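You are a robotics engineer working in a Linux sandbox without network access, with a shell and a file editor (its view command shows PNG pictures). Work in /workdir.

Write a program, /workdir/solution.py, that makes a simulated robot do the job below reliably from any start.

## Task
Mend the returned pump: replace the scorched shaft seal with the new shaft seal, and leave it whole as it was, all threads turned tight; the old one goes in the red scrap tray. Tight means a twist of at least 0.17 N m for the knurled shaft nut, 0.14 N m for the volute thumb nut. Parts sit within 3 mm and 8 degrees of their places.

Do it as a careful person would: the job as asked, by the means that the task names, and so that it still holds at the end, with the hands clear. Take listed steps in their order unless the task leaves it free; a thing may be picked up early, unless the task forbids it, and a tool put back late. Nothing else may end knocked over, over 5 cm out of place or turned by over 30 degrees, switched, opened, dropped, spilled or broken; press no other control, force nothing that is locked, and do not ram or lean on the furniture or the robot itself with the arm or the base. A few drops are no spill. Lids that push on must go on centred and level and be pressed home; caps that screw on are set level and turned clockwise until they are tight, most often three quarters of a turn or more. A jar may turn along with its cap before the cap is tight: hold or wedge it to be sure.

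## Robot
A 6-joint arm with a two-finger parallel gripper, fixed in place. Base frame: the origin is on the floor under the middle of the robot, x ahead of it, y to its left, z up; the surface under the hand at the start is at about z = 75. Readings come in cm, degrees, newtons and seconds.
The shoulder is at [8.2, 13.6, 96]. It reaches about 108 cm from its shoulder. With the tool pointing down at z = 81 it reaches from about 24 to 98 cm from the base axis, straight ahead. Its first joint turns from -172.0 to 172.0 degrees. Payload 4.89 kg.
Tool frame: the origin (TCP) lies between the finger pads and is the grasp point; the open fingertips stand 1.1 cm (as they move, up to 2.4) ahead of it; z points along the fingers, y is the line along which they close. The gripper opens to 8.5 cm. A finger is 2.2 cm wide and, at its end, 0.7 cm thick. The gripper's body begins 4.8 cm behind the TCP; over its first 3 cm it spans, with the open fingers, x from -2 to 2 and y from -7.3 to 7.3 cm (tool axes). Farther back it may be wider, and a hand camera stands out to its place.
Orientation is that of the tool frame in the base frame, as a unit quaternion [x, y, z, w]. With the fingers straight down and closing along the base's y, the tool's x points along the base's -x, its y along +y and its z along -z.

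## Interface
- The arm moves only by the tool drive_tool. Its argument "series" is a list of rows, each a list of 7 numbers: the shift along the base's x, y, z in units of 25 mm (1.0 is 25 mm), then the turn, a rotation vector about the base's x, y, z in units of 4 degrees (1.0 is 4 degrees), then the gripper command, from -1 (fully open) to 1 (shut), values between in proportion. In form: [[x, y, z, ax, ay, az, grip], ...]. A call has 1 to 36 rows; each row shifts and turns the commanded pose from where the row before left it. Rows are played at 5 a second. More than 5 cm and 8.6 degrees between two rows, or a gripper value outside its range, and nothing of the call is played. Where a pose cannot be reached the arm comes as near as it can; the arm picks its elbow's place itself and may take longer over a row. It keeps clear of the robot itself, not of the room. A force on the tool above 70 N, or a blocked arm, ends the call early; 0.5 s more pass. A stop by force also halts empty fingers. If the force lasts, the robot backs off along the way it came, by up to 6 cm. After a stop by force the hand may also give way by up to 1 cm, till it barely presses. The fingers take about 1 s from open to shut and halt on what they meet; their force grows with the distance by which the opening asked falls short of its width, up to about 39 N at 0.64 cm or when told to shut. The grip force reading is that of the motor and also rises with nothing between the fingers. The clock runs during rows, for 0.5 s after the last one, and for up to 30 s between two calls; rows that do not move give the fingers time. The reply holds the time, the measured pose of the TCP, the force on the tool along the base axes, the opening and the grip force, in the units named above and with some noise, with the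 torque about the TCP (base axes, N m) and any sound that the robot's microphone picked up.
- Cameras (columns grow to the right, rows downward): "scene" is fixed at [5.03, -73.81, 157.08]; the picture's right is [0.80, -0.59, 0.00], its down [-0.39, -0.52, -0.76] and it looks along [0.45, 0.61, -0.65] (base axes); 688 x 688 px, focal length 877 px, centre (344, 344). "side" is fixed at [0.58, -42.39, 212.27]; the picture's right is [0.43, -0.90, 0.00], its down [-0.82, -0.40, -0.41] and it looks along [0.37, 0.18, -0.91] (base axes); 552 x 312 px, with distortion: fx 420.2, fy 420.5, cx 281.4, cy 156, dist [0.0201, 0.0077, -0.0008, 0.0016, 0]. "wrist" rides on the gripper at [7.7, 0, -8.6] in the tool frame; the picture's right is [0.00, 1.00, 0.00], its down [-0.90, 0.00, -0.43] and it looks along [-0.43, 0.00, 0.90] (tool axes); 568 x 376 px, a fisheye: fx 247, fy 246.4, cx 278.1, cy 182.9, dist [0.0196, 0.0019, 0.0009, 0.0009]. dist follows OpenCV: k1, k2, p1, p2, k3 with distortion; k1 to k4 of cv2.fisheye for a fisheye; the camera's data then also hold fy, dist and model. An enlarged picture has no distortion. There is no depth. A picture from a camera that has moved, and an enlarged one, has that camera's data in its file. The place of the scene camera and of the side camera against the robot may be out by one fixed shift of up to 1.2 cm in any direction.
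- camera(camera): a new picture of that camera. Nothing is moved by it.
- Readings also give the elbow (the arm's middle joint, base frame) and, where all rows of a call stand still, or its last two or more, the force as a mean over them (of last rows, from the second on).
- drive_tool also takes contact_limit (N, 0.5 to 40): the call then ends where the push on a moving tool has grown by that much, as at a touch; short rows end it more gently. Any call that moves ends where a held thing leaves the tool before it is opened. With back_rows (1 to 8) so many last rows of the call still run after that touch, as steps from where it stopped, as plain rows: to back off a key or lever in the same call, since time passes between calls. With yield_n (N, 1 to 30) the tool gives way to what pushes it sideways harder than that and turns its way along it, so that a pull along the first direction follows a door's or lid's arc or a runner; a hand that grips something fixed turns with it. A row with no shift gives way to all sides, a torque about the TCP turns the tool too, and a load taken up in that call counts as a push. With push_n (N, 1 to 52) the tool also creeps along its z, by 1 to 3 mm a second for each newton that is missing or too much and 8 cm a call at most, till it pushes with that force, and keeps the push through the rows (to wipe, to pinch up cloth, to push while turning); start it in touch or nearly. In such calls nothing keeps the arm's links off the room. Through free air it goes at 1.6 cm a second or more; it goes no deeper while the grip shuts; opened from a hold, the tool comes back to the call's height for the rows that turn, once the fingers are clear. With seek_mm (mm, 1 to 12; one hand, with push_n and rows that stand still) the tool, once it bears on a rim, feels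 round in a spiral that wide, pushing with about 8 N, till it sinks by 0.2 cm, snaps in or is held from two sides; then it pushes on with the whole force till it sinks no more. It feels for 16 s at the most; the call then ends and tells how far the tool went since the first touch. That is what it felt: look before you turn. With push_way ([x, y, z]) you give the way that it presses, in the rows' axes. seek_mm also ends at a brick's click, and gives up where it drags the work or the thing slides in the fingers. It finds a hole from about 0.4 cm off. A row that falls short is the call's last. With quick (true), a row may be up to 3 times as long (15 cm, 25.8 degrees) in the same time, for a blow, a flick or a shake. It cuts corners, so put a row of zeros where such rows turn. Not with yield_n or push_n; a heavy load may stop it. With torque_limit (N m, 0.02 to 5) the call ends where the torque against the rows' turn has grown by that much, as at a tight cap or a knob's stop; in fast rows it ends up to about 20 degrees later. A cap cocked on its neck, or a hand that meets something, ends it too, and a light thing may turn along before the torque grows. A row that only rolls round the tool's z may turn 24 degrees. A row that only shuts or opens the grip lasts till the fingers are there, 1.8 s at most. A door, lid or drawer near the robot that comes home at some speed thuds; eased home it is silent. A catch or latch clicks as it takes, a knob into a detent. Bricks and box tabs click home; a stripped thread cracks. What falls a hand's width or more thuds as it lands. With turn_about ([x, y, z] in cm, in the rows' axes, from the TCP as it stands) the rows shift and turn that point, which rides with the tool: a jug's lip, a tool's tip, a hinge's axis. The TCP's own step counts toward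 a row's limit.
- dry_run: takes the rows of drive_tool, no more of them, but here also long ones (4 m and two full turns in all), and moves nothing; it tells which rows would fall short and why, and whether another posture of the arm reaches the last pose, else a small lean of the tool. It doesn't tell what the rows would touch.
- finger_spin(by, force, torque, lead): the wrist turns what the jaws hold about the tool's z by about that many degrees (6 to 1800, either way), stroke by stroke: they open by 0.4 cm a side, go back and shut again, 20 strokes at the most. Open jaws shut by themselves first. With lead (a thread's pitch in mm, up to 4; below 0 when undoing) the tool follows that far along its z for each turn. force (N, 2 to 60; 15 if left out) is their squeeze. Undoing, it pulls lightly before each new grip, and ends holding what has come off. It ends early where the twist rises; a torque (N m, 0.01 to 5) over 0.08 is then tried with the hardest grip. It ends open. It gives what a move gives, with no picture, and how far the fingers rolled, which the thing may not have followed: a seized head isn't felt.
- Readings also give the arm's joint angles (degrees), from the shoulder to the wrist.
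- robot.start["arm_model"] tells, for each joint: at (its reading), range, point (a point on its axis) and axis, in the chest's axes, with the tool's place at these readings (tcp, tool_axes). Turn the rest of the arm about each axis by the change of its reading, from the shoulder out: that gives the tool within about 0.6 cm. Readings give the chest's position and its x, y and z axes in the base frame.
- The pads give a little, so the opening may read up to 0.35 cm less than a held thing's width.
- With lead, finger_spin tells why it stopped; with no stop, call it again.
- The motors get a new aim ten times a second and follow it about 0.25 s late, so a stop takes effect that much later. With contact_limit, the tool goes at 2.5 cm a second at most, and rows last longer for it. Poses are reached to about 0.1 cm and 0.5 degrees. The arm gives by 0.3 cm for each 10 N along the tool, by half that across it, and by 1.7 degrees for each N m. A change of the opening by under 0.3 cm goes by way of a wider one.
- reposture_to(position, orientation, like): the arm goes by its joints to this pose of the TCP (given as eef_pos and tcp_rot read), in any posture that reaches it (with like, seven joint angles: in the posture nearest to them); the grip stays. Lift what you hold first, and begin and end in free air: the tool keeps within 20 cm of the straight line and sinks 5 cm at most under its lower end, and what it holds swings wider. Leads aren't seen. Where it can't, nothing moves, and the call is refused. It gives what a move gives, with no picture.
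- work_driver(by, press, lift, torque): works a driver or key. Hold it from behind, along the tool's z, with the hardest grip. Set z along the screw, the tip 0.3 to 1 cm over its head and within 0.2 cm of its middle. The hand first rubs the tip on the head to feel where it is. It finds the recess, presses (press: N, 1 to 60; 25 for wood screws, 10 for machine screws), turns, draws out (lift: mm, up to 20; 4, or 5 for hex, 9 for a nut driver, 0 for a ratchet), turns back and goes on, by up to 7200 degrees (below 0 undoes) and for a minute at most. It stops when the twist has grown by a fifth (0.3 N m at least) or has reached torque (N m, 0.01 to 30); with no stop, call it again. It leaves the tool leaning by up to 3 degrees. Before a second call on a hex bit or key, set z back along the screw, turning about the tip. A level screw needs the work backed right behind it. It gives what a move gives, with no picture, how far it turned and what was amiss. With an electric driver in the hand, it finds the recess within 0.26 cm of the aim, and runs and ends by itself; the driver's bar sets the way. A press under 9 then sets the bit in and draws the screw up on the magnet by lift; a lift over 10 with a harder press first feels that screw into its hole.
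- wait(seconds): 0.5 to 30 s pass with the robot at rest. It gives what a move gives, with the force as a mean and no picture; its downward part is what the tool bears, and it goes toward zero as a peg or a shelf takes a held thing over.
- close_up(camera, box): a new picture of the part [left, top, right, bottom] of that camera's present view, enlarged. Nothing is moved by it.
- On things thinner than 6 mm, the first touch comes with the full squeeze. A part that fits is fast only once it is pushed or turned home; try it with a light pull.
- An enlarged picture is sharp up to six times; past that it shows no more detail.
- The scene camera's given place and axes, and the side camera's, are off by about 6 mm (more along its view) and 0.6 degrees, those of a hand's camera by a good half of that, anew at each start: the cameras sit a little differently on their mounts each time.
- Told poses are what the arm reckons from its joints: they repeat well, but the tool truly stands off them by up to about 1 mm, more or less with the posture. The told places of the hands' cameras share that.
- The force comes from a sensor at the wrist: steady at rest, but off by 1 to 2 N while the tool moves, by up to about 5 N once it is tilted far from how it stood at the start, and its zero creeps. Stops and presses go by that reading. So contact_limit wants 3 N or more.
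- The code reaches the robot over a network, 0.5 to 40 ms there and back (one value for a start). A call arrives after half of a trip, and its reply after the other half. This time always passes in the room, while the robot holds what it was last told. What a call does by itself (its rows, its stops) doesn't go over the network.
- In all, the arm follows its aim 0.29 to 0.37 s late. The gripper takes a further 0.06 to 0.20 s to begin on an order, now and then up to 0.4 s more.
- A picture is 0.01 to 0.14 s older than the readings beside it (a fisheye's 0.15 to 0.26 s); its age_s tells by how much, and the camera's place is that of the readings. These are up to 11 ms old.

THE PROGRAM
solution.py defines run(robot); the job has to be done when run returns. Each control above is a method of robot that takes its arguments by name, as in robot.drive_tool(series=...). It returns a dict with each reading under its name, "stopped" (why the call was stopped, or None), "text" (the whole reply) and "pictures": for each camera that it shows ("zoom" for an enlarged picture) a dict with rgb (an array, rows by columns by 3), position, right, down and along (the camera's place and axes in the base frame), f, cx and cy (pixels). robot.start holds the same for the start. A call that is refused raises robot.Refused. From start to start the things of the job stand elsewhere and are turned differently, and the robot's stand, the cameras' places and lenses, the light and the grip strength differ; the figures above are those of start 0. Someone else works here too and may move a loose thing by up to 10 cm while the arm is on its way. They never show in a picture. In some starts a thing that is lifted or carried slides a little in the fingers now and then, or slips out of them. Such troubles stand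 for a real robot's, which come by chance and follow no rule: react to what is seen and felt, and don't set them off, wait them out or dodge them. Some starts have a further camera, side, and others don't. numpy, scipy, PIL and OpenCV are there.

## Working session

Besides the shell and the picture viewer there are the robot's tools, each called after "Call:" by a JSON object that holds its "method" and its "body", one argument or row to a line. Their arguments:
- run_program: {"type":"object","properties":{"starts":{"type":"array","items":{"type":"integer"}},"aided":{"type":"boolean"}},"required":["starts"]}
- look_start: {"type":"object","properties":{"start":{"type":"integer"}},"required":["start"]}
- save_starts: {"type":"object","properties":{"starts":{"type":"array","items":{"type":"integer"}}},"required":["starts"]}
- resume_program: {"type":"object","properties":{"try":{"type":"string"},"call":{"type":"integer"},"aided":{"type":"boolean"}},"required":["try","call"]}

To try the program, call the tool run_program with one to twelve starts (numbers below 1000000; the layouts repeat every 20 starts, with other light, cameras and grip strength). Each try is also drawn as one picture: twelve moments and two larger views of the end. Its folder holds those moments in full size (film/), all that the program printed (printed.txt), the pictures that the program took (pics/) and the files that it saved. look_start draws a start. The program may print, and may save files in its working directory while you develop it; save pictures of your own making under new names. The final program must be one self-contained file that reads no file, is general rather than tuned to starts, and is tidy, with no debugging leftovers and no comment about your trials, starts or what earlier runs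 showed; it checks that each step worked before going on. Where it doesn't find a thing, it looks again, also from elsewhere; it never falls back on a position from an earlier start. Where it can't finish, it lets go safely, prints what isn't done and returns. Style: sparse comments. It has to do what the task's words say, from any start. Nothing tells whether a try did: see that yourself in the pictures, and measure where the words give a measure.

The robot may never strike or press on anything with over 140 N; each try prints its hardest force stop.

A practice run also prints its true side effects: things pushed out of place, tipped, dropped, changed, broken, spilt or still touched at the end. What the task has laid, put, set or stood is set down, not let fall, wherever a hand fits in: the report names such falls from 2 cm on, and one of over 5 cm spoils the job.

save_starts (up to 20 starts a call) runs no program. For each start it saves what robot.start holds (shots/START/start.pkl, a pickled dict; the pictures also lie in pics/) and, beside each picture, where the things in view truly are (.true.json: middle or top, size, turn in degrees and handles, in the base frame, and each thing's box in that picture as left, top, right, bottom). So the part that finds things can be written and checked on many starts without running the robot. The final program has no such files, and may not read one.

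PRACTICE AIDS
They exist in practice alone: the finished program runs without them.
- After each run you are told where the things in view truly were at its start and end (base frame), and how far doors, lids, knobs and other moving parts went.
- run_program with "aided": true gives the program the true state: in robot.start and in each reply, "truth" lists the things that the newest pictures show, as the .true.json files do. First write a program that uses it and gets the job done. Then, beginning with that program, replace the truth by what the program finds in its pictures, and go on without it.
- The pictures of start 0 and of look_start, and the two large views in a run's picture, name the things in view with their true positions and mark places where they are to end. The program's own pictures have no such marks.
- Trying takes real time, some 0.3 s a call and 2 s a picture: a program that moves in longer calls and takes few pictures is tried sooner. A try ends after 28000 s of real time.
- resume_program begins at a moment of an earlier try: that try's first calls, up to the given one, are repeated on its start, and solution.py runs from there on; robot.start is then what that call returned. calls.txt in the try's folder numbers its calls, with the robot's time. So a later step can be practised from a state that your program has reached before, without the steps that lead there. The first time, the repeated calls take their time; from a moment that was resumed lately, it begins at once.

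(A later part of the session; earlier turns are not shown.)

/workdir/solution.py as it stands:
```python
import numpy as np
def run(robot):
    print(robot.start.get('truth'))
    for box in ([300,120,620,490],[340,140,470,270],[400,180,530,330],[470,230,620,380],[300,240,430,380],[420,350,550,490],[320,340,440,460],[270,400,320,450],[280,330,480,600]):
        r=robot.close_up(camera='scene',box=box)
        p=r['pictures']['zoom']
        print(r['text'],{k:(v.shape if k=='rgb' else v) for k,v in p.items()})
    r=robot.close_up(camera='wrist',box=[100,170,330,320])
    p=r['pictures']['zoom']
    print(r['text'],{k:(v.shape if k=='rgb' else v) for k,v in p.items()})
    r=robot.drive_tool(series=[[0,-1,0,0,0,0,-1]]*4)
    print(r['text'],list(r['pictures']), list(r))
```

```bash
cd /workdir; ls -R runs/002_start0; cat runs/002_start0/calls.txt; head -c 1500 runs/002_start0/printed.txt
```

```text
runs/002_start0:
calls.txt
film
film.png
pics
printed.txt
solution.py

runs/002_start0/film:
00_0s.png
01_0s.png
02_0s.png
03_0s.png
04_0s.png
05_0s.png
06_2s.png
07_2s.png
08_2s.png
09_2s.png
10_2s.png
11_2s.png

runs/002_start0/pics:
000_scene.json
000_scene.png
000_side.json
000_side.png
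000_wrist.json
000_wrist.png
001_zoom.json
001_zoom.png
002_zoom.json
002_zoom.png
003_zoom.json
003_zoom.png
004_zoom.json
004_zoom.png
005_zoom.json
005_zoom.png
006_zoom.json
006_zoom.png
007_zoom.json
007_zoom.png
008_zoom.json
008_zoom.png
009_zoom.json
009_zoom.png
010_zoom.json
010_zoom.png
1 0.1 s close_up
2 0.1 s close_up
3 0.2 s close_up
4 0.2 s close_up
5 0.3 s close_up
6 0.3 s close_up
7 0.4 s close_up
8 0.4 s close_up
9 0.5 s close_up
10 0.6 s close_up
11 2.1 s drive_tool
[{'name': 'new shaft seal', 'centre': [47.2, -5.1, 75.9], 'size': [2.6, 2.6, 1.8], 'yaw': -42.0, 'tilt': 0, 'foot_top_z': [75.0, 76.8]}, {'name': 'pump volute', 'centre': [45.9, -23.0, 94.1], 'size': [12.8, 9.3, 6.2], 'yaw': -90.0, 'tilt': 0, 'foot_top_z': [91.0, 97.2]}, {'name': 'knurled shaft nut', 'centre': [47.0, -23.0, 95.4], 'size': [2.4, 2.4, 1.7], 'yaw': -90.0, 'tilt': 0, 'foot_top_z': [94.6, 96.3]}, {'name': 'volute thumb nut', 'centre': [47.0, -17.6, 95.8], 'size': [2.2, 2.2, 1.7], 'yaw': -90.0, 'tilt': 0, 'foot_top_z': [95.0, 96.7]}, {'name': 'volute thumb nut', 'centre': [47.0, -28.4, 95.8], 'size': [2.2, 2.2, 1.7], 'yaw': -90.0, 'tilt': 0, 'foot_top_z': [95.0, 96.7]}, {'name': 'red scrap tray', 'top': [55.0, -44.0, 75.4], 'size': [11.8, 8.8], 'yaw': -90.0}]
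1.86 times; it has an f, cx and cy of its own {'position': array([  5.03, -73.81, 157.08]), 'right': array([ 0.8041, -0.5945,  0.    ]), 'down': array([-0.3851, -0.5208, -0.7619]), 'along': array([ 0.453 ,  0.6126, -0.6477]), 'f': 1630.2, 'cx': 128.3, 'cy': 416.5, 'age_s': 0.059, 'rgb': (688, 688, 3)}
5.29 times; it has an f, cx and cy of its own {'position': array([  5.03, -73.81, 157.08]), 'right': array([ 0.8041, -0.5945,  0.    ]), 'down': array([-0.3851, -0.5208, -0.7619]), 'along': array([ 0.453 ,  0.6126, -0.6477]), 'f': 4639.7, 'cx': 21.2, 'cy': 1079.6, 'age_s': 0.119, 'rgb': (688, 688, 3)}
4.59 times; it has an f, cx and cy of its own {'position': array([  5.03, -73.81, 157.08]), 'right': array([ 0.80
```

View /workdir/runs/002_start0/pics/001_zoom.png

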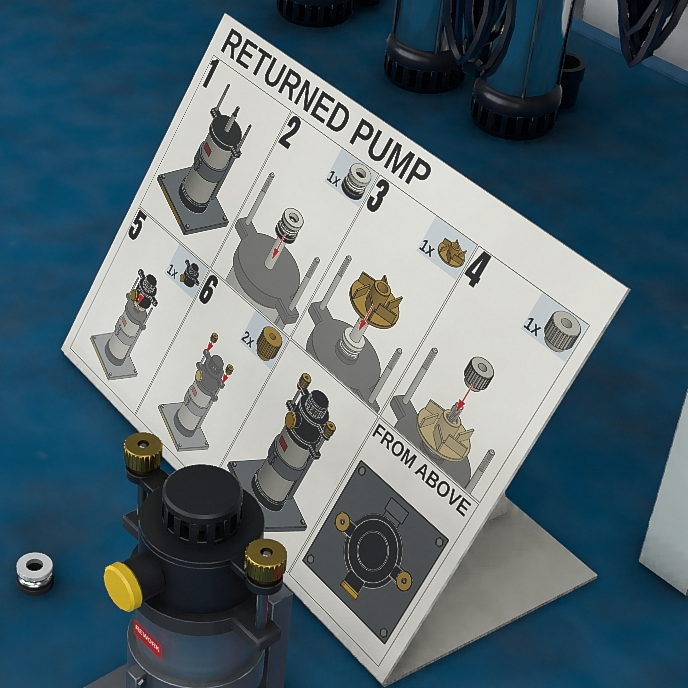

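```bash
cd /workdir; cat > tile.py <<'E'
import sys,cv2,numpy as np
out=sys.argv[1]; n=int(sys.argv[2]); sz=int(sys.argv[3]); fs=sys.argv[4:]
ims=[]
for f in fs:
    im=cv2.imread(f); h,w=im.shape[:2]; k=sz/max(h,w); im=cv2.resize(im,(int(w*k),int(h*k)),interpolation=cv2.INTER_AREA if k<1 else cv2.INTER_CUBIC)
    cv2.putText(im,f.split('/')[-1][:-4],(3,14),0,0.45,(0,255,255),1); ims.append(im)
H=max(i.shape[0] for i in ims)
ims=[np.pad(i,((0,H-i.shape[0]),(0,sz-i.shape[1]),(0,0))) for i in ims]
while len(ims)%n: ims.append(np.zeros_like(ims[0]))
cv2.imwrite(out,np.vstack([np.hstack(ims[i:i+n]) for i in range(0,len(ims),n)]))
E
python3 tile.py t.png 3 620 runs/002_start0/pics/00[234578]_zoom.png
```

```text
(no output)
```

View /workdir/t.png

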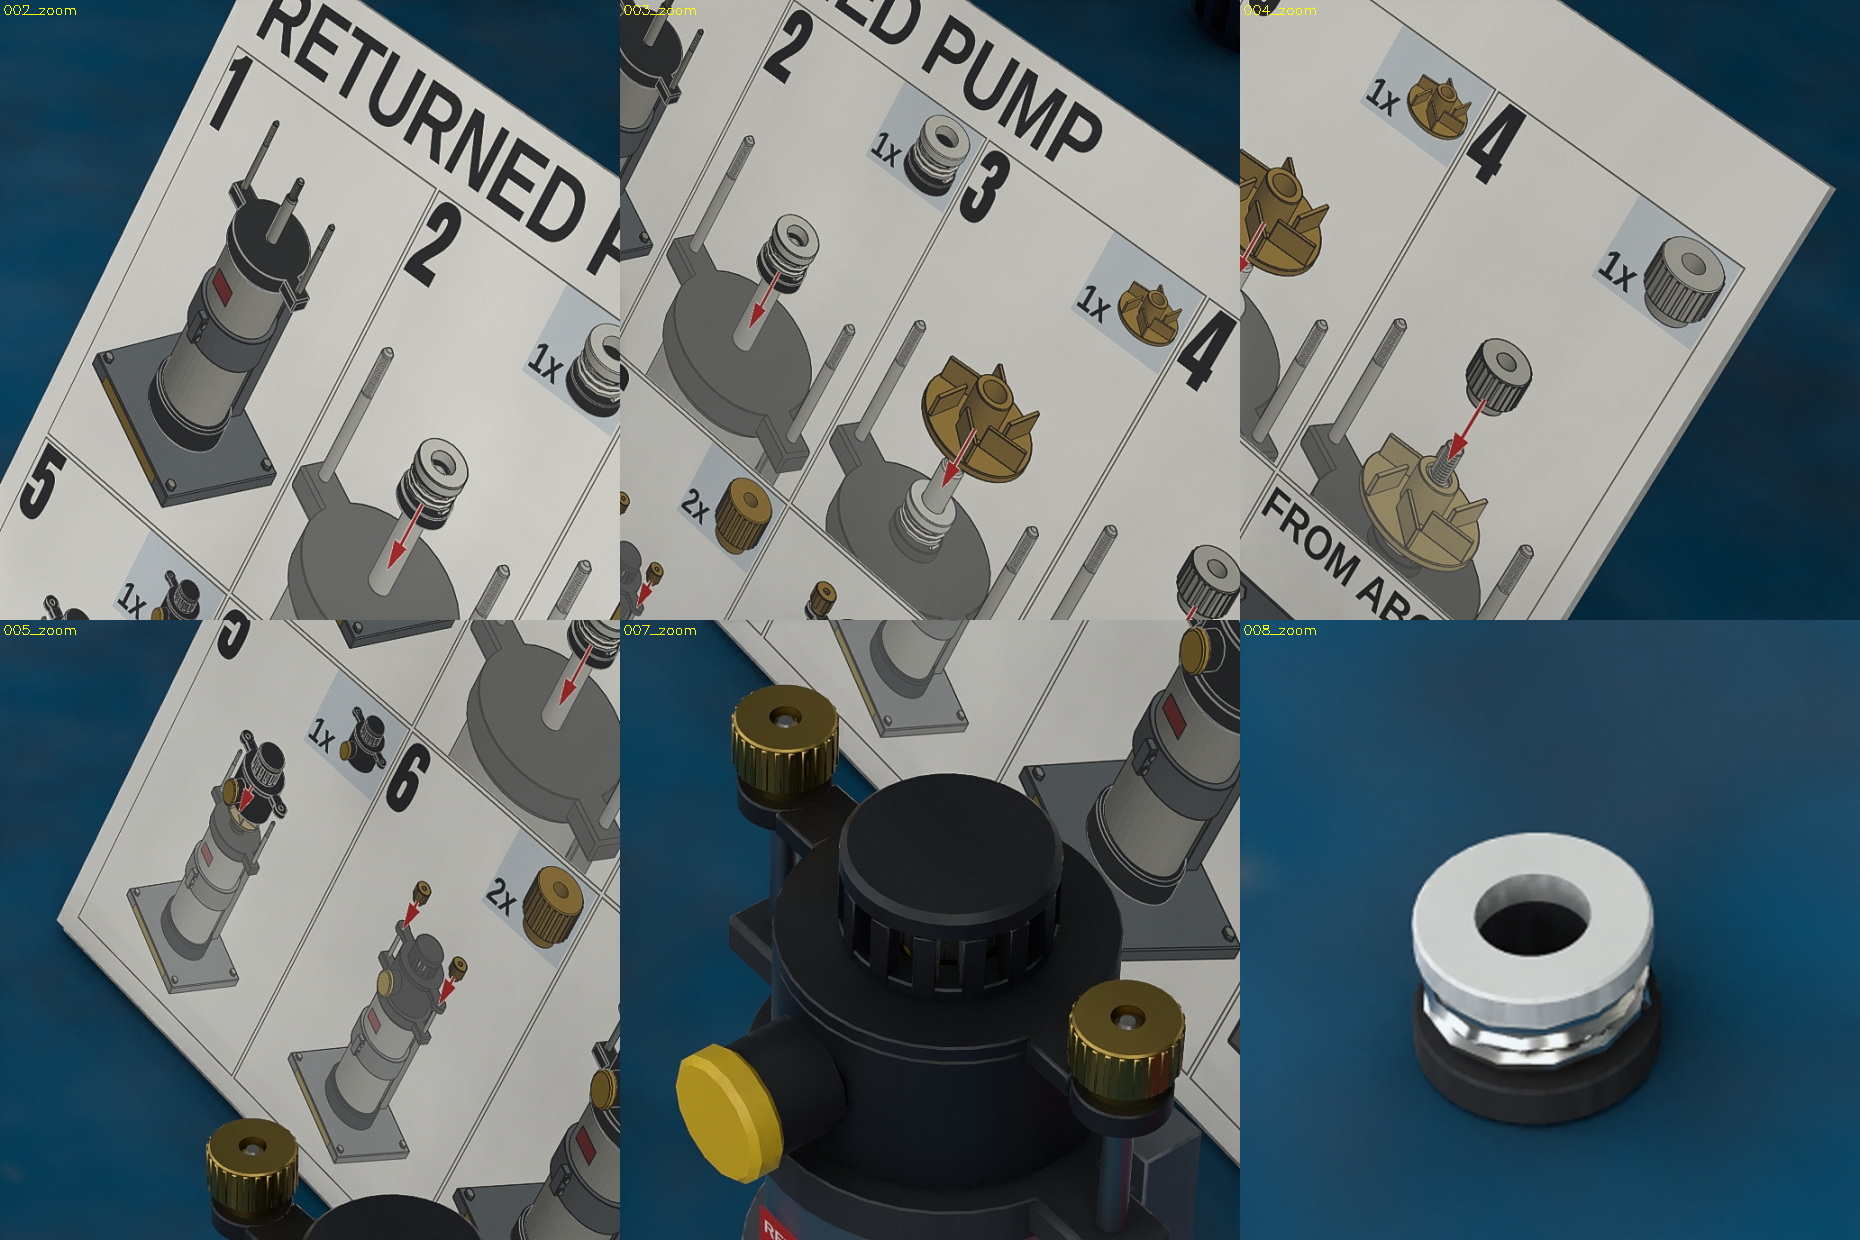

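```bash
cd /workdir; cat > devlib.py <<'E'
import numpy as np, cv2
from scipy.spatial.transform import Rotation as Rot
np.set_printoptions(precision=3,suppress=True,linewidth=200)
def down(yaw):
    c,s=np.cos(np.radians(yaw)),np.sin(np.radians(yaw))
    return np.array([[c,s,0],[s,-c,0],[0,0,-1.]])
def gcmd(w): return float(np.clip(1-2*w/8.5,-1,1))
class A:
    def __init__(s,robot,g=-1):
        s.r=robot; s.g=g; s.take(robot.start)
    def take(s,r,tag=None):
        if 'eef_pos' in r:
            s.last=r; s.p=np.array(r['eef_pos'],float); s.R=Rot.from_quat(r['tcp_rot']).as_matrix()
        if tag:
            extra=[l for l in r['text'].split('\n') if not l.startswith(('time_s','eef_pos','tcp_rot','wrist_force','torque:','grip_','joint','elbow','chest'))]
            print(f"{tag}: t={r.get('time_s')} p={r.get('eef_pos')} yaw={s.yaw:.1f} tilt={np.degrees(np.arccos(-s.R[2,2])):.1f} F={r.get('wrist_force')} T={r.get('torque')} w={r.get('grip_width')} gf={r.get('grip_force')} stop={r['stopped']} {extra}")
        return r
    @property
    def yaw(s): return np.degrees(np.arctan2(s.R[1,0],s.R[0,0]))
    def go(s,p=None,yaw=None,g=None,step=4.0,tag='go',rest=0,R=None,**kw):
        if g is not None: s.g=g
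        p=s.p if p is None else np.array(p,float)
        if R is None: R=down(s.yaw if yaw is None else yaw)
        rv=Rot.from_matrix(R@s.R.T).as_rotvec(degrees=True)
        d=p-s.p
        n=max(1,int(np.ceil(max(np.linalg.norm(d)/step,np.linalg.norm(rv)/8))))
        rows=[[*(d/n/2.5),*(rv/n/4),s.g]]*n+[[0]*6+[s.g]]*rest
        rows=[[float(x) for x in r] for r in rows]
        for i in range(0,len(rows),36):
            r=s.take(s.r.drive_tool(series=rows[i:i+36],**kw),tag)
            if r['stopped']: break
        return r
    def grip(s,g,n=3,tag='grip'):
        s.g=g
        return s.take(s.r.drive_tool(series=[[0]*6+[g]]*n),tag)
    def zoom(s,cam,P,half):
        c=s.r.camera(camera=cam)['pictures'][cam] if cam=='wrist' else s.r.start['pictures'][cam] if cam in s.r.start.get('pictures',{}) else s.r.camera(camera=cam)['pictures'][cam]
        u,v=proj(c,np.array(P,float))
        return s.r.close_up(camera=cam,box=[int(u-half),int(v-half),int(u+half),int(v+half)])
def proj(c,P):
    d=P-c['position']; x,y,z=d@c['right'],d@c['down'],d@c['along']
    if c.get('model')=='fisheye':
        r=np.hypot(x,y); th=np.arctan2(r,z); k=c['dist']
        td=th*(1+k[0]*th**2+k[1]*th**4+k[2]*th**6+k[3]*th**8)
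        return c['f']*td*x/r+c['cx'],c['fy']*td*y/r+c['cy']
    return c['f']*x/z+c['cx'],c.get('fy',c['f'])*y/z+c['cy']
def truth(r,names=None):
    for t in r.get('truth',[]):
        print('    T',t['name'],t.get('centre',t.get('top')),t['size'],t['yaw'],t.get('tilt'),t.get('foot_top_z'))
E
cat > mk.sh <<'E'
#!/bin/bash
cat devlib.py "$1" > solution.py
E
chmod +x mk.sh
cat > e1.py <<'E'
def run(robot):
    a=A(robot)
    N=np.array([47.0,-17.6,96.7]); P=np.array([47,-23,97.2])
    a.go([47,-23,110],180,gcmd(3.4))
    a.go([47,-23,110],180)
    r=a.zoom('wrist',P,110); truth(r)
    a.go([47,-17.6,102],180)
    a.go([47,-17.6,102],180)
    r=a.zoom('wrist',N,48); truth(r)
    r=a.zoom('scene',a.p+[0,0,8],130)
    a.go([47,-17.6,102],90)
    a.go([47,-17.6,102],90)
    r=a.zoom('wrist',N,48); truth(r)
    r=a.zoom('scene',a.p+[0,0,8],130)
    a.go([47,-17.6,98.0],90,step=1,contact_limit=5)
    r=a.zoom('scene',N,57)
    a.grip(gcmd(1.9))
    r=a.zoom('scene',N,57)
    r=a.zoom('wrist',N,48); truth(r)
    for i in range(3):
        r=a.take(robot.finger_spin(by=-360,lead=-1.0),'spin'); print(r['text'])
        r=a.zoom('scene',N,57); truth(r)
E
./mk.sh e1.py
```

```text
(no output)
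```

Call:
{"method": "run_program", "body": {
  "starts": [0],
  "aided": true
}}

```text
start 0: the program ran to its end; ended at 112 s after 26 calls; force stops 0; side effects: none; picture: runs/003_start0/film.png
truly, at the start (base frame, cm): new shaft seal middle [47.2, -5.1, 75.9], turned -42.0 degrees; pump volute middle [45.9, -23.0, 94.1], turned -90.0 degrees; knurled shaft nut middle [47.0, -23.0, 95.4], turned -90.0 degrees; volute thumb nut middle [47.0, -17.6, 95.8], turned -90.0 degrees; volute thumb nut middle [47.0, -28.4, 95.8], turned -90.0 degrees; red scrap tray top [55.0, -44.0, 75.4], turned -90.0 degrees
truly, at the end (base frame, cm): new shaft seal middle [47.2, -5.1, 75.9], turned -42.0 degrees; open impeller middle [47.0, -23.0, 93.7], turned -90.0 degrees; pump volute middle [45.9, -23.0, 94.1], turned -90.0 degrees; knurled shaft nut middle [47.0, -23.0, 95.4], turned -90.0 degrees; volute thumb nut middle [47.0, -17.6, 96.1], turned -91.0 degrees; volute thumb nut middle [47.0, -28.4, 95.8], turned -90.0 degrees; red scrap tray top [55.0, -44.0, 75.4], turned -90.0 degrees; leaflet middle [71.4, -6.4, 88.3], turned -95.0 degrees; red scrap tray middle [55.0, -44.0, 76.7], turned -90.0 degrees
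03, -0.05, -0.41]', 'fingers rolled: -360.0', 'strokes: 3']
time_s: 76.4
eef_pos: [47.0, -17.61, 98.29]
tcp_rot: [-0.705, 0.71, 0.004, 0.001]
wrist_force: [0.4, -0.2, -0.3]
mean force: [0.03, -0.05, -0.41]
torque: [0.02, 0.07, -0.01]
grip_width: 3.24
grip_force: 0.1
joint angles: [-40.7, -4.2, 0.0, 118.0, 113.3, 89.9, -130.3]
elbow: [4.11, 2.6, 138.39]
chest position: [0.01, -0.0, 96.01]
chest axes: [[1.0, 0.0, 0.0], [0.0, 1.0, 0.0], [0.0, 0.0, 1.0]]
fingers rolled: -360.0
strokes: 3
    T new shaft seal [47.2, -5.1, 75.9] [2.6, 2.6, 1.8] -42.0 0 [75.0, 76.8]
    T open impeller [47.0, -23.0, 93.7] [5.6, 5.6, 1.8] -90.0 0 [92.8, 94.6]
    T pump volute [45.9, -23.0, 94.1] [12.8, 9.3, 6.2] -90.0 0 [91.0, 97.2]
    T knurled shaft nut [47.0, -23.0, 95.4] [2.4, 2.4, 1.7] -90.0 0 [94.6, 96.3]
    T volute thumb nut [47.0, -17.6, 96.0] [2.2, 2.2, 1.7] -91.0 0 [95.2, 96.9]
    T volute thumb nut [47.0, -28.4, 95.8] [2.2, 2.2, 1.7] -90.0 0 [95.0, 96.7]
    T red scrap tray [55.0, -44.0, 75.4] [11.8, 8.8] -90.0 None None
    T leaflet [71.4, -6.4, 88.3] [42.0, 19.3, 26.5] -95.0 0 [75.0, 101.5]
    T red scrap tray [55.0, -44.0, 76.7] [13.0, 10.0, 3.5] -90.0 0 [75.0, 78.5]
spin: t=111.5 p=[47.0, -17.64, 98.43] yaw=-90.6 tilt=0.4 F=[0.4, 0.2, -0.1] T=[-0.03, 0.09, 0.01] w=3.24 gf=0.0 stop=None ['mean force: [0.4, 0.07, -0.2]', 'fingers rolled: -360.0', 'strokes: 3']
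time_s: 111.5
eef_pos: [47.0, -17.64, 98.43]
tcp_rot: [-0.703, 0.711, 0.003, -0.001]
wrist_force: [0.4, 0.2, -0.1]
mean force: [0.4, 0.07, -0.2]
torque: [-0.03, 0.09, 0.01]
grip_width: 3.24
grip_force: 0.0
joint angles: [-40.7, -4.3, 0.0, 118.0, 113.4, 90.1, -130.1]
elbow: [4.01, 2.6, 138.4]
chest position: [0.01, -0.0, 96.01]
chest axes: [[1.0, 0.0, 0.0], [0.0, 1.0, 0.0], [0.0, 0.0, 1.0]]
fingers rolled: -360.0
strokes: 3
    T new shaft seal [47.2, -5.1, 75.9] [2.6, 2.6, 1.8] -42.0 0 [75.0, 76.8]
    T open impeller [47.0, -23.0, 93.7] [5.6, 5.6, 1.8] -90.0 0 [92.8, 94.6]
    T pump volute [45.9, -23.0, 94.1] [12.8, 9.3, 6.2] -90.0 0 [91.0, 97.2]
    T knurled shaft nut [47.0, -23.0, 95.4] [2.4, 2.4, 1.7] -90.0 0 [94.6, 96.3]
    T volute thumb nut [47.0, -17.6, 96.1] [2.2, 2.2, 1.7] -91.0 0 [95.3, 97.0]
    T volute thumb nut [47.0, -28.4, 95.8] [2.2, 2.2, 1.7] -90.0 0 [95.0, 96.7]
    T red scrap tray [55.0, -44.0, 75.4] [11.8, 8.8] -90.0 None None
    T leaflet [71.4, -6.4, 88.3] [42.0, 19.3, 26.5] -95.0 0 [75.0, 101.5]
    T red scrap tray [55.0, -44.0, 76.7] [13.0, 10.0, 3.5] -90.0 0 [75.0, 78.5]
```

```bash
cd /workdir; grep -E '^(go|grip|spin):' runs/003_start0/printed.txt; ls runs/003_start0/pics/*.png; python3 tile.py t.png 4 470 runs/003_start0/pics/*_zoom.png
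```

```text
go: t=2.4 p=[47.03, -23.04, 110.0] yaw=180.0 tilt=0.1 F=[-0.2, -0.2, -0.3] T=[0.03, -0.02, -0.01] w=3.36 gf=0.1 stop=None []
go: t=3.3 p=[47.03, -23.0, 109.99] yaw=180.0 tilt=0.0 F=[0.2, -0.2, -0.1] T=[0.02, 0.04, 0.01] w=3.36 gf=0.0 stop=None []
go: t=4.8 p=[46.96, -17.54, 102.02] yaw=180.0 tilt=0.0 F=[-0.1, -0.2, 0.0] T=[0.05, -0.02, 0.0] w=3.36 gf=0.0 stop=None []
go: t=5.7 p=[47.05, -17.58, 101.95] yaw=180.0 tilt=0.0 F=[-0.2, -0.1, 0.5] T=[0.02, -0.01, 0.01] w=3.36 gf=0.1 stop=None []
go: t=9.1 p=[47.05, -17.58, 101.95] yaw=90.0 tilt=0.2 F=[0.2, -0.2, 0.2] T=[0.02, 0.03, 0.02] w=3.36 gf=0.1 stop=None []
go: t=10.0 p=[46.99, -17.65, 102.04] yaw=90.1 tilt=0.2 F=[0.1, -0.5, -0.2] T=[0.07, 0.01, 0.01] w=3.36 gf=0.0 stop=None []
go: t=12.5 p=[46.99, -17.57, 97.96] yaw=90.1 tilt=0.2 F=[0.0, 0.1, 0.3] T=[0.0, 0.02, 0.02] w=3.36 gf=0.1 stop=None []
grip: t=14.3 p=[47.01, -17.57, 97.97] yaw=90.1 tilt=nan F=[0.0, 0.0, 0.6] T=[0.01, -0.02, 0.03] w=2.2 gf=10.9 stop=None ['mean force: [0.42, 0.06, 0.39]']
spin: t=41.0 p=[47.0, -17.61, 98.13] yaw=-90.4 tilt=0.2 F=[-0.1, 0.2, 0.2] T=[-0.04, -0.01, 0.0] w=3.24 gf=0.0 stop=None ['mean force: [-0.06, -0.01, 0.17]', 'fingers rolled: -360.0', 'strokes: 3']
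spin: t=76.4 p=[47.0, -17.61, 98.29] yaw=-90.4 tilt=0.5 F=[0.4, -0.2, -0.3] T=[0.02, 0.07, -0.01] w=3.24 gf=0.1 stop=None ['mean force: [0.03, -0.05, -0.41]', 'fingers rolled: -360.0', 'strokes: 3']
spin: t=111.5 p=[47.0, -17.64, 98.43] yaw=-90.6 tilt=0.4 F=[0.4, 0.2, -0.1] T=[-0.03, 0.09, 0.01] w=3.24 gf=0.0 stop=None ['mean force: [0.4, 0.07, -0.2]', 'fingers rolled: -360.0', 'strokes: 3']
runs/003_start0/pics/000_scene.png
runs/003_start0/pics/000_side.png
runs/003_start0/pics/000_wrist.png
runs/003_start0/pics/003_wrist.png
runs/003_start0/pics/004_zoom.png
runs/003_start0/pics/008_wrist.png
runs/003_start0/pics/009_zoom.png
runs/003_start0/pics/010_zoom.png
runs/003_start0/pics/013_wrist.png
runs/003_start0/pics/014_zoom.png
runs/003_start0/pics/015_zoom.png
runs/003_start0/pics/018_zoom.png
runs/003_start0/pics/020_zoom.png
runs/003_start0/pics/021_wrist.png
runs/003_start0/pics/022_zoom.png
runs/003_start0/pics/025_zoom.png
runs/003_start0/pics/028_zoom.png
runs/003_start0/pics/031_zoom.png
```

View /workdir/t.png

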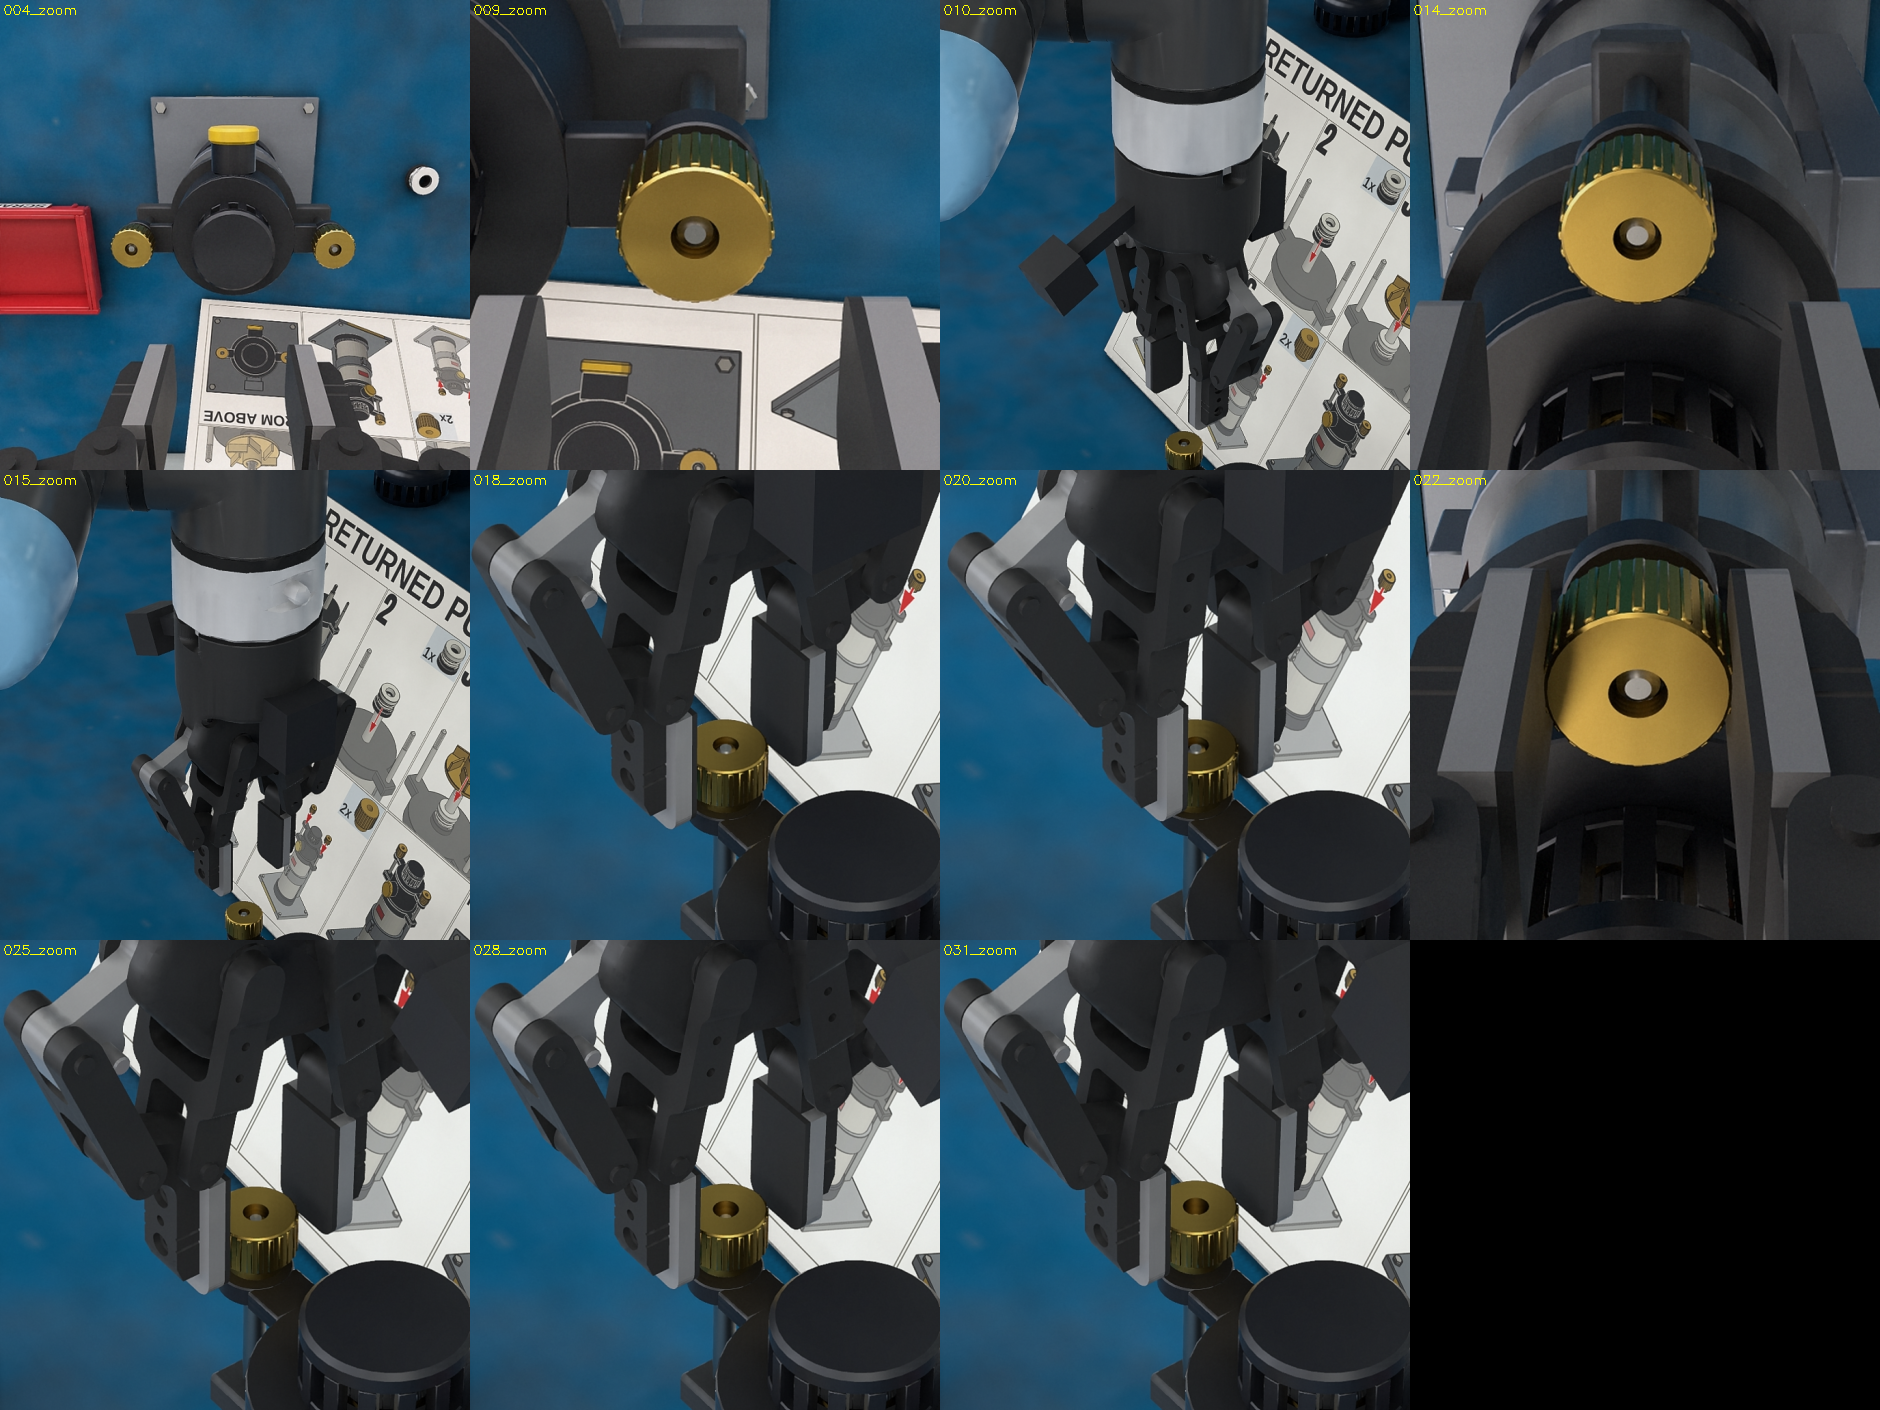

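```bash
cd /workdir; sed -i 's/np.arccos(-s.R\[2,2\])/np.arccos(min(1,-s.R[2,2]))/; s/for t in r.get(.truth.,\[\]):/for t in r.get("truth",[]):\n        if t["name"] in ("leaflet","red scrap tray") or (names and not any(n in t["name"] for n in names)): continue/' devlib.py; cat > e2.py <<'E'
def run(robot):
    a=A(robot,gcmd(3.3))
    N=np.array([47.0,-17.6,96.7]); P=np.array([47,-23,97.2])
    for i in range(3):
        r=a.take(robot.finger_spin(by=-1800,lead=-1.0),'spin')
        w=r['grip_width']
        r=robot.close_up(camera='scene',box=[300,300,420,420]); truth(r,['thumb'])
        if w<2.5: break
E
./mk.sh e2.py; tail -3 runs/003_start0/calls.txt
```

```text
24 76.4 s close_up
25 111.5 s finger_spin
26 111.5 s close_up
```

Call:
{"method": "resume_program", "body": {
  "try": "003_start0",
  "call": 25,
  "aided": true
}}

```text
start 0: the program ran to its end; ended at 208 s after 4 calls; force stops 0; side effects: sr nut is still touched; picture: runs/004_start0/film.png
truly, at the start (base frame, cm): new shaft seal middle [47.2, -5.1, 75.9], turned -42.0 degrees; pump volute middle [45.9, -23.0, 94.1], turned -90.0 degrees; knurled shaft nut middle [47.0, -23.0, 95.4], turned -90.0 degrees; volute thumb nut middle [47.0, -17.6, 95.8], turned -90.0 degrees; volute thumb nut middle [47.0, -28.4, 95.8], turned -90.0 degrees; red scrap tray top [55.0, -44.0, 75.4], turned -90.0 degrees
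truly, at the end (base frame, cm): new shaft seal middle [47.2, -5.1, 75.9], turned -42.0 degrees; open impeller middle [47.0, -23.0, 93.7], turned -90.0 degrees; pump volute middle [45.9, -23.0, 94.1], turned -90.0 degrees; knurled shaft nut middle [47.0, -23.0, 95.4], turned -90.0 degrees; volute thumb nut middle [47.0, -17.6, 96.9], turned -71.0 degrees; volute thumb nut middle [47.0, -28.4, 95.8], turned -90.0 degrees; red scrap tray top [55.0, -44.0, 75.4], turned -90.0 degrees; leaflet middle [71.4, -6.4, 88.3], turned -95.0 degrees; red scrap tray middle [55.0, -44.0, 76.7], turned -90.0 degrees
spin: t=175.2 p=[46.98, -17.56, 98.75] yaw=-70.9 tilt=0.5 F=[0.0, 0.6, 0.0] T=[-0.09, 0.0, -0.01] w=3.24 gf=0.1 stop=None ['mean force: [0.05, 0.53, -0.02]', 'fingers rolled: -740.0', 'strokes: 5']
    T volute thumb nut [47.0, -17.6, 96.3] [2.2, 2.2, 1.7] -71.0 0 [95.5, 97.2]
    T volute thumb nut [47.0, -28.4, 95.8] [2.2, 2.2, 1.7] -90.0 0 [95.0, 96.7]
spin: t=207.8 p=[47.01, -17.64, 99.35] yaw=-70.9 tilt=0.6 F=[0.0, -0.2, -0.9] T=[0.01, 0.0, -0.01] w=2.2 gf=39.4 stop=it has come off its thread and is still held ['fingers rolled: -360.0', 'strokes: 3', 'stopped: it has come off its thread and is still held']
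    T volute thumb nut [47.0, -17.6, 96.9] [2.2, 2.2, 1.7] -71.0 0 [96.1, 97.8]
    T volute thumb nut [47.0, -28.4, 95.8] [2.2, 2.2, 1.7] -90.0 0 [95.0, 96.7]
```

```bash
cd /workdir; cat > geo.py <<'E'
import pickle,numpy as np
s=pickle.load(open('shots/0/start.pkl','rb')); c=s['pictures']['scene']
def bp(c,u,v,z):
    d=c['along']+c['right']*(u-c['cx'])/c['f']+c['down']*(v-c['cy'])/c['f']
    return (c['position']+d*(z-c['position'][2])/d[2]).round(1)
for n,(u,v,z) in dict(edge1=(0,310,75),edge2=(277,688,75),edge1b=(0,335,75),edge2b=(255,688,75),plate1=(293,503,76),plate2=(371,589,76),plate3=(465,530,76),card1=(308,308,75),card2=(483,487,75),cardtop1=(395,128,101.5),cardtop2=(613,275,101.5),post=(640,435,75),post2=(147,73,75),seal=(294,426,76.8),pump=(445,130,75),cord=(625,155,95)).items(): print(n,bp(c,u,v,z))
E
python3 geo.py
cat > e3.py <<'E'
def unscrew(a,pitch):
    for i in range(5):
        r=a.take(a.r.finger_spin(by=-1800,lead=-pitch),'spin')
        if r['stopped']: break
def park(a,xy,z,w,yaw=180):
    a.go([a.p[0],a.p[1],106],step=2)
    a.go([*xy,106],yaw)
    a.go([*xy,z+1.5],yaw)
    a.go([*xy,z-0.6],yaw,step=0.3,contact_limit=4)
    a.grip(gcmd(w))
    a.go([*xy,z+5],yaw)
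    r=a.zoom('wrist',[*xy,76],48); truth(r)
    a.go([*xy,106],yaw)
def run(robot):
    a=A(robot,1)
    N=np.array([47.0,-17.6,96.7]); P=np.array([47,-23,97.2]); N2=np.array([47.0,-28.4,96.7])
    a.go(a.p+[0,0,2],step=1)
    r=a.zoom('wrist',a.p-[0,0,2],48); truth(r,['thumb'])
    a.go(a.p+[0,0,2],-135,step=1)
    park(a,(38,3),78.2,3.6)
    a.go([47,-28.4,106],180,gcmd(3.4))
    a.go([47,-28.4,102],180)
    r=a.zoom('wrist',N2,48)
    a.go([47,-28.4,97.9],180,step=1,contact_limit=5)
    unscrew(a,1.0)
    a.go(a.p+[0,0,2],step=1)
    park(a,(38,10),78.2,3.6)
    a.go([47,-23,106],180,gcmd(6))
    r=a.zoom('wrist',P,90); truth(r)
    r=robot.close_up(camera='scene',box=[320,340,440,460])
    a.go([47,-23,97.6],180,step=1,contact_limit=5)
    a.grip(1)
    r=robot.close_up(camera='scene',box=[320,340,440,460])
    r=a.zoom('wrist',P,120); truth(r)
    a.go([47,-23,104],180,step=0.5,contact_limit=15,rest=3)
    r=robot.close_up(camera='scene',box=[300,290,460,460])
    r=a.zoom('wrist',a.p-[0,0,2],120); truth(r)
E
./mk.sh e3.py; tail -3 runs/004_start0/calls.txt
```

```text
edge1 [25.3 41.2 75. ]
edge2 [ 25.9 -34.5  75. ]
edge1b [23.2 35.4 75. ]
edge2b [ 24.1 -33.2  75. ]
plate1 [ 39.7 -16.8  76. ]
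plate2 [ 39.9 -31.5  76. ]
plate3 [ 53.3 -31.7  76. ]
card1 [63.1 13.9 75. ]
card2 [ 60.1 -27.7  75. ]
cardtop1 [ 76.9  11.5 101.5]
cardtop2 [ 74.1 -29.3 101.5]
post [ 82.3 -33.4  75. ]
post2 [ 83.  106.8  75. ]
seal [46.5 -7.1 76.8]
pump [118.7  45.5  75. ]
cord [107.   -5.2  95. ]
27 175.2 s close_up
28 207.8 s finger_spin
29 207.9 s close_up
```

Call:
{"method": "resume_program", "body": {
  "try": "004_start0",
  "call": 28,
  "aided": true
}}

```text
start 0: the program ran to its end; ended at 445 s after 44 calls; force stops 0; side effects: sr volute is still touched; picture: runs/005_start0/film.png
truly, at the start (base frame, cm): new shaft seal middle [47.2, -5.1, 75.9], turned -42.0 degrees; pump volute middle [45.9, -23.0, 94.1], turned -90.0 degrees; knurled shaft nut middle [47.0, -23.0, 95.4], turned -90.0 degrees; volute thumb nut middle [47.0, -17.6, 95.8], turned -90.0 degrees; volute thumb nut middle [47.0, -28.4, 95.8], turned -90.0 degrees; red scrap tray top [55.0, -44.0, 75.4], turned -90.0 degrees
truly, at the end (base frame, cm): new shaft seal middle [47.2, -5.1, 75.9], turned -42.0 degrees; pump volute middle [45.9, -22.9, 94.7], turned -90.0 degrees; knurled shaft nut middle [47.0, -23.0, 95.4], turned -90.0 degrees; volute thumb nut middle [38.1, 3.0, 75.8], turned 179.0 degrees; volute thumb nut middle [47.0, -28.4, 96.4], turned 9.0 degrees; red scrap tray top [55.0, -44.0, 75.4], turned -90.0 degrees; red scrap tray middle [55.0, -44.0, 76.7], turned -90.0 degrees; leaflet middle [71.4, -6.4, 88.3], turned -95.0 degrees
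pump volute [45.9, -23.0, 94.1] [12.8, 9.3, 6.2] -90.0 0 [91.0, 97.2]
    T knurled shaft nut [47.0, -23.0, 95.4] [2.4, 2.4, 1.7] -90.0 0 [94.6, 96.3]
    T volute thumb nut [38.1, 3.0, 75.8] [2.2, 2.2, 1.7] 179.0 0 [75.0, 76.7]
    T volute thumb nut [47.0, -28.4, 96.4] [2.2, 2.2, 1.7] 9.0 0 [95.6, 97.3]
go: t=434.7 p=[38.01, 9.93, 105.96] yaw=180.0 tilt=0.2 F=[-0.3, 0.1, -0.5] T=[-0.02, -0.01, -0.02] w=3.6 gf=0.1 stop=None []
go: t=437.3 p=[47.0, -23.04, 106.04] yaw=180.0 tilt=0.3 F=[0.1, -0.1, -0.1] T=[-0.01, 0.02, -0.02] w=6.0 gf=0.0 stop=None []
    T new shaft seal [47.2, -5.1, 75.9] [2.6, 2.6, 1.8] -42.0 0 [75.0, 76.8]
    T pump volute [45.9, -23.0, 94.1] [12.8, 9.3, 6.2] -90.0 0 [91.0, 97.2]
    T knurled shaft nut [47.0, -23.0, 95.4] [2.4, 2.4, 1.7] -90.0 0 [94.6, 96.3]
    T volute thumb nut [38.1, 3.0, 75.8] [2.2, 2.2, 1.7] 179.0 0 [75.0, 76.7]
    T volute thumb nut [47.0, -28.4, 96.4] [2.2, 2.2, 1.7] 9.0 0 [95.6, 97.3]
go: t=441.6 p=[46.97, -22.95, 97.58] yaw=180.0 tilt=0.5 F=[0.6, 0.0, 0.3] T=[-0.01, 0.1, -0.02] w=6.0 gf=0.0 stop=None []
grip: t=443.5 p=[47.02, -23.0, 97.6] yaw=180.0 tilt=0.5 F=[0.3, 0.0, 0.2] T=[0.01, 0.06, 0.0] w=4.4 gf=37.6 stop=None ['mean force: [0.41, -0.06, 0.18]']
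    T new shaft seal [47.2, -5.1, 75.9] [2.6, 2.6, 1.8] -42.0 0 [75.0, 76.8]
    T open impeller [47.0, -23.0, 93.7] [5.6, 5.6, 1.8] -90.0 0 [92.8, 94.6]
    T pump volute [45.9, -23.0, 94.1] [12.8, 9.3, 6.2] -90.0 0 [91.0, 97.2]
    T knurled shaft nut [47.0, -23.0, 95.4] [2.4, 2.4, 1.7] -90.0 0 [94.6, 96.3]
    T volute thumb nut [38.1, 3.0, 75.8] [2.2, 2.2, 1.7] 179.0 0 [75.0, 76.7]
    T volute thumb nut [47.0, -28.4, 96.4] [2.2, 2.2, 1.7] 9.0 0 [95.6, 97.3]
go: t=445.2 p=[46.99, -22.99, 98.35] yaw=-180.0 tilt=0.4 F=[0.1, -0.2, -0.9] T=[0.03, 0.02, -0.02] w=4.4 gf=37.2 stop=stopped in row 5: the force on the tool changed by as much as was asked; the commanded pose now lies on the row's line, as far along as the tool got ["stopped in row 5: the force on the tool changed by as much as was asked; the commanded pose now lies on the row's line, as far along as the tool got"]
    T new shaft seal [47.2, -5.1, 75.9] [2.6, 2.6, 1.8] -42.0 0 [75.0, 76.8]
    T pump volute [45.9, -22.9, 94.7] [12.8, 9.3, 6.2] -90.0 1 [91.5, 98.0]
    T knurled shaft nut [47.0, -23.0, 95.4] [2.4, 2.4, 1.7] -90.0 0 [94.6, 96.3]
    T volute thumb nut [38.1, 3.0, 75.8] [2.2, 2.2, 1.7] 179.0 0 [75.0, 76.7]
    T volute thumb nut [47.0, -28.4, 96.4] [2.2, 2.2, 1.7] 9.0 0 [95.6, 97.3]
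```

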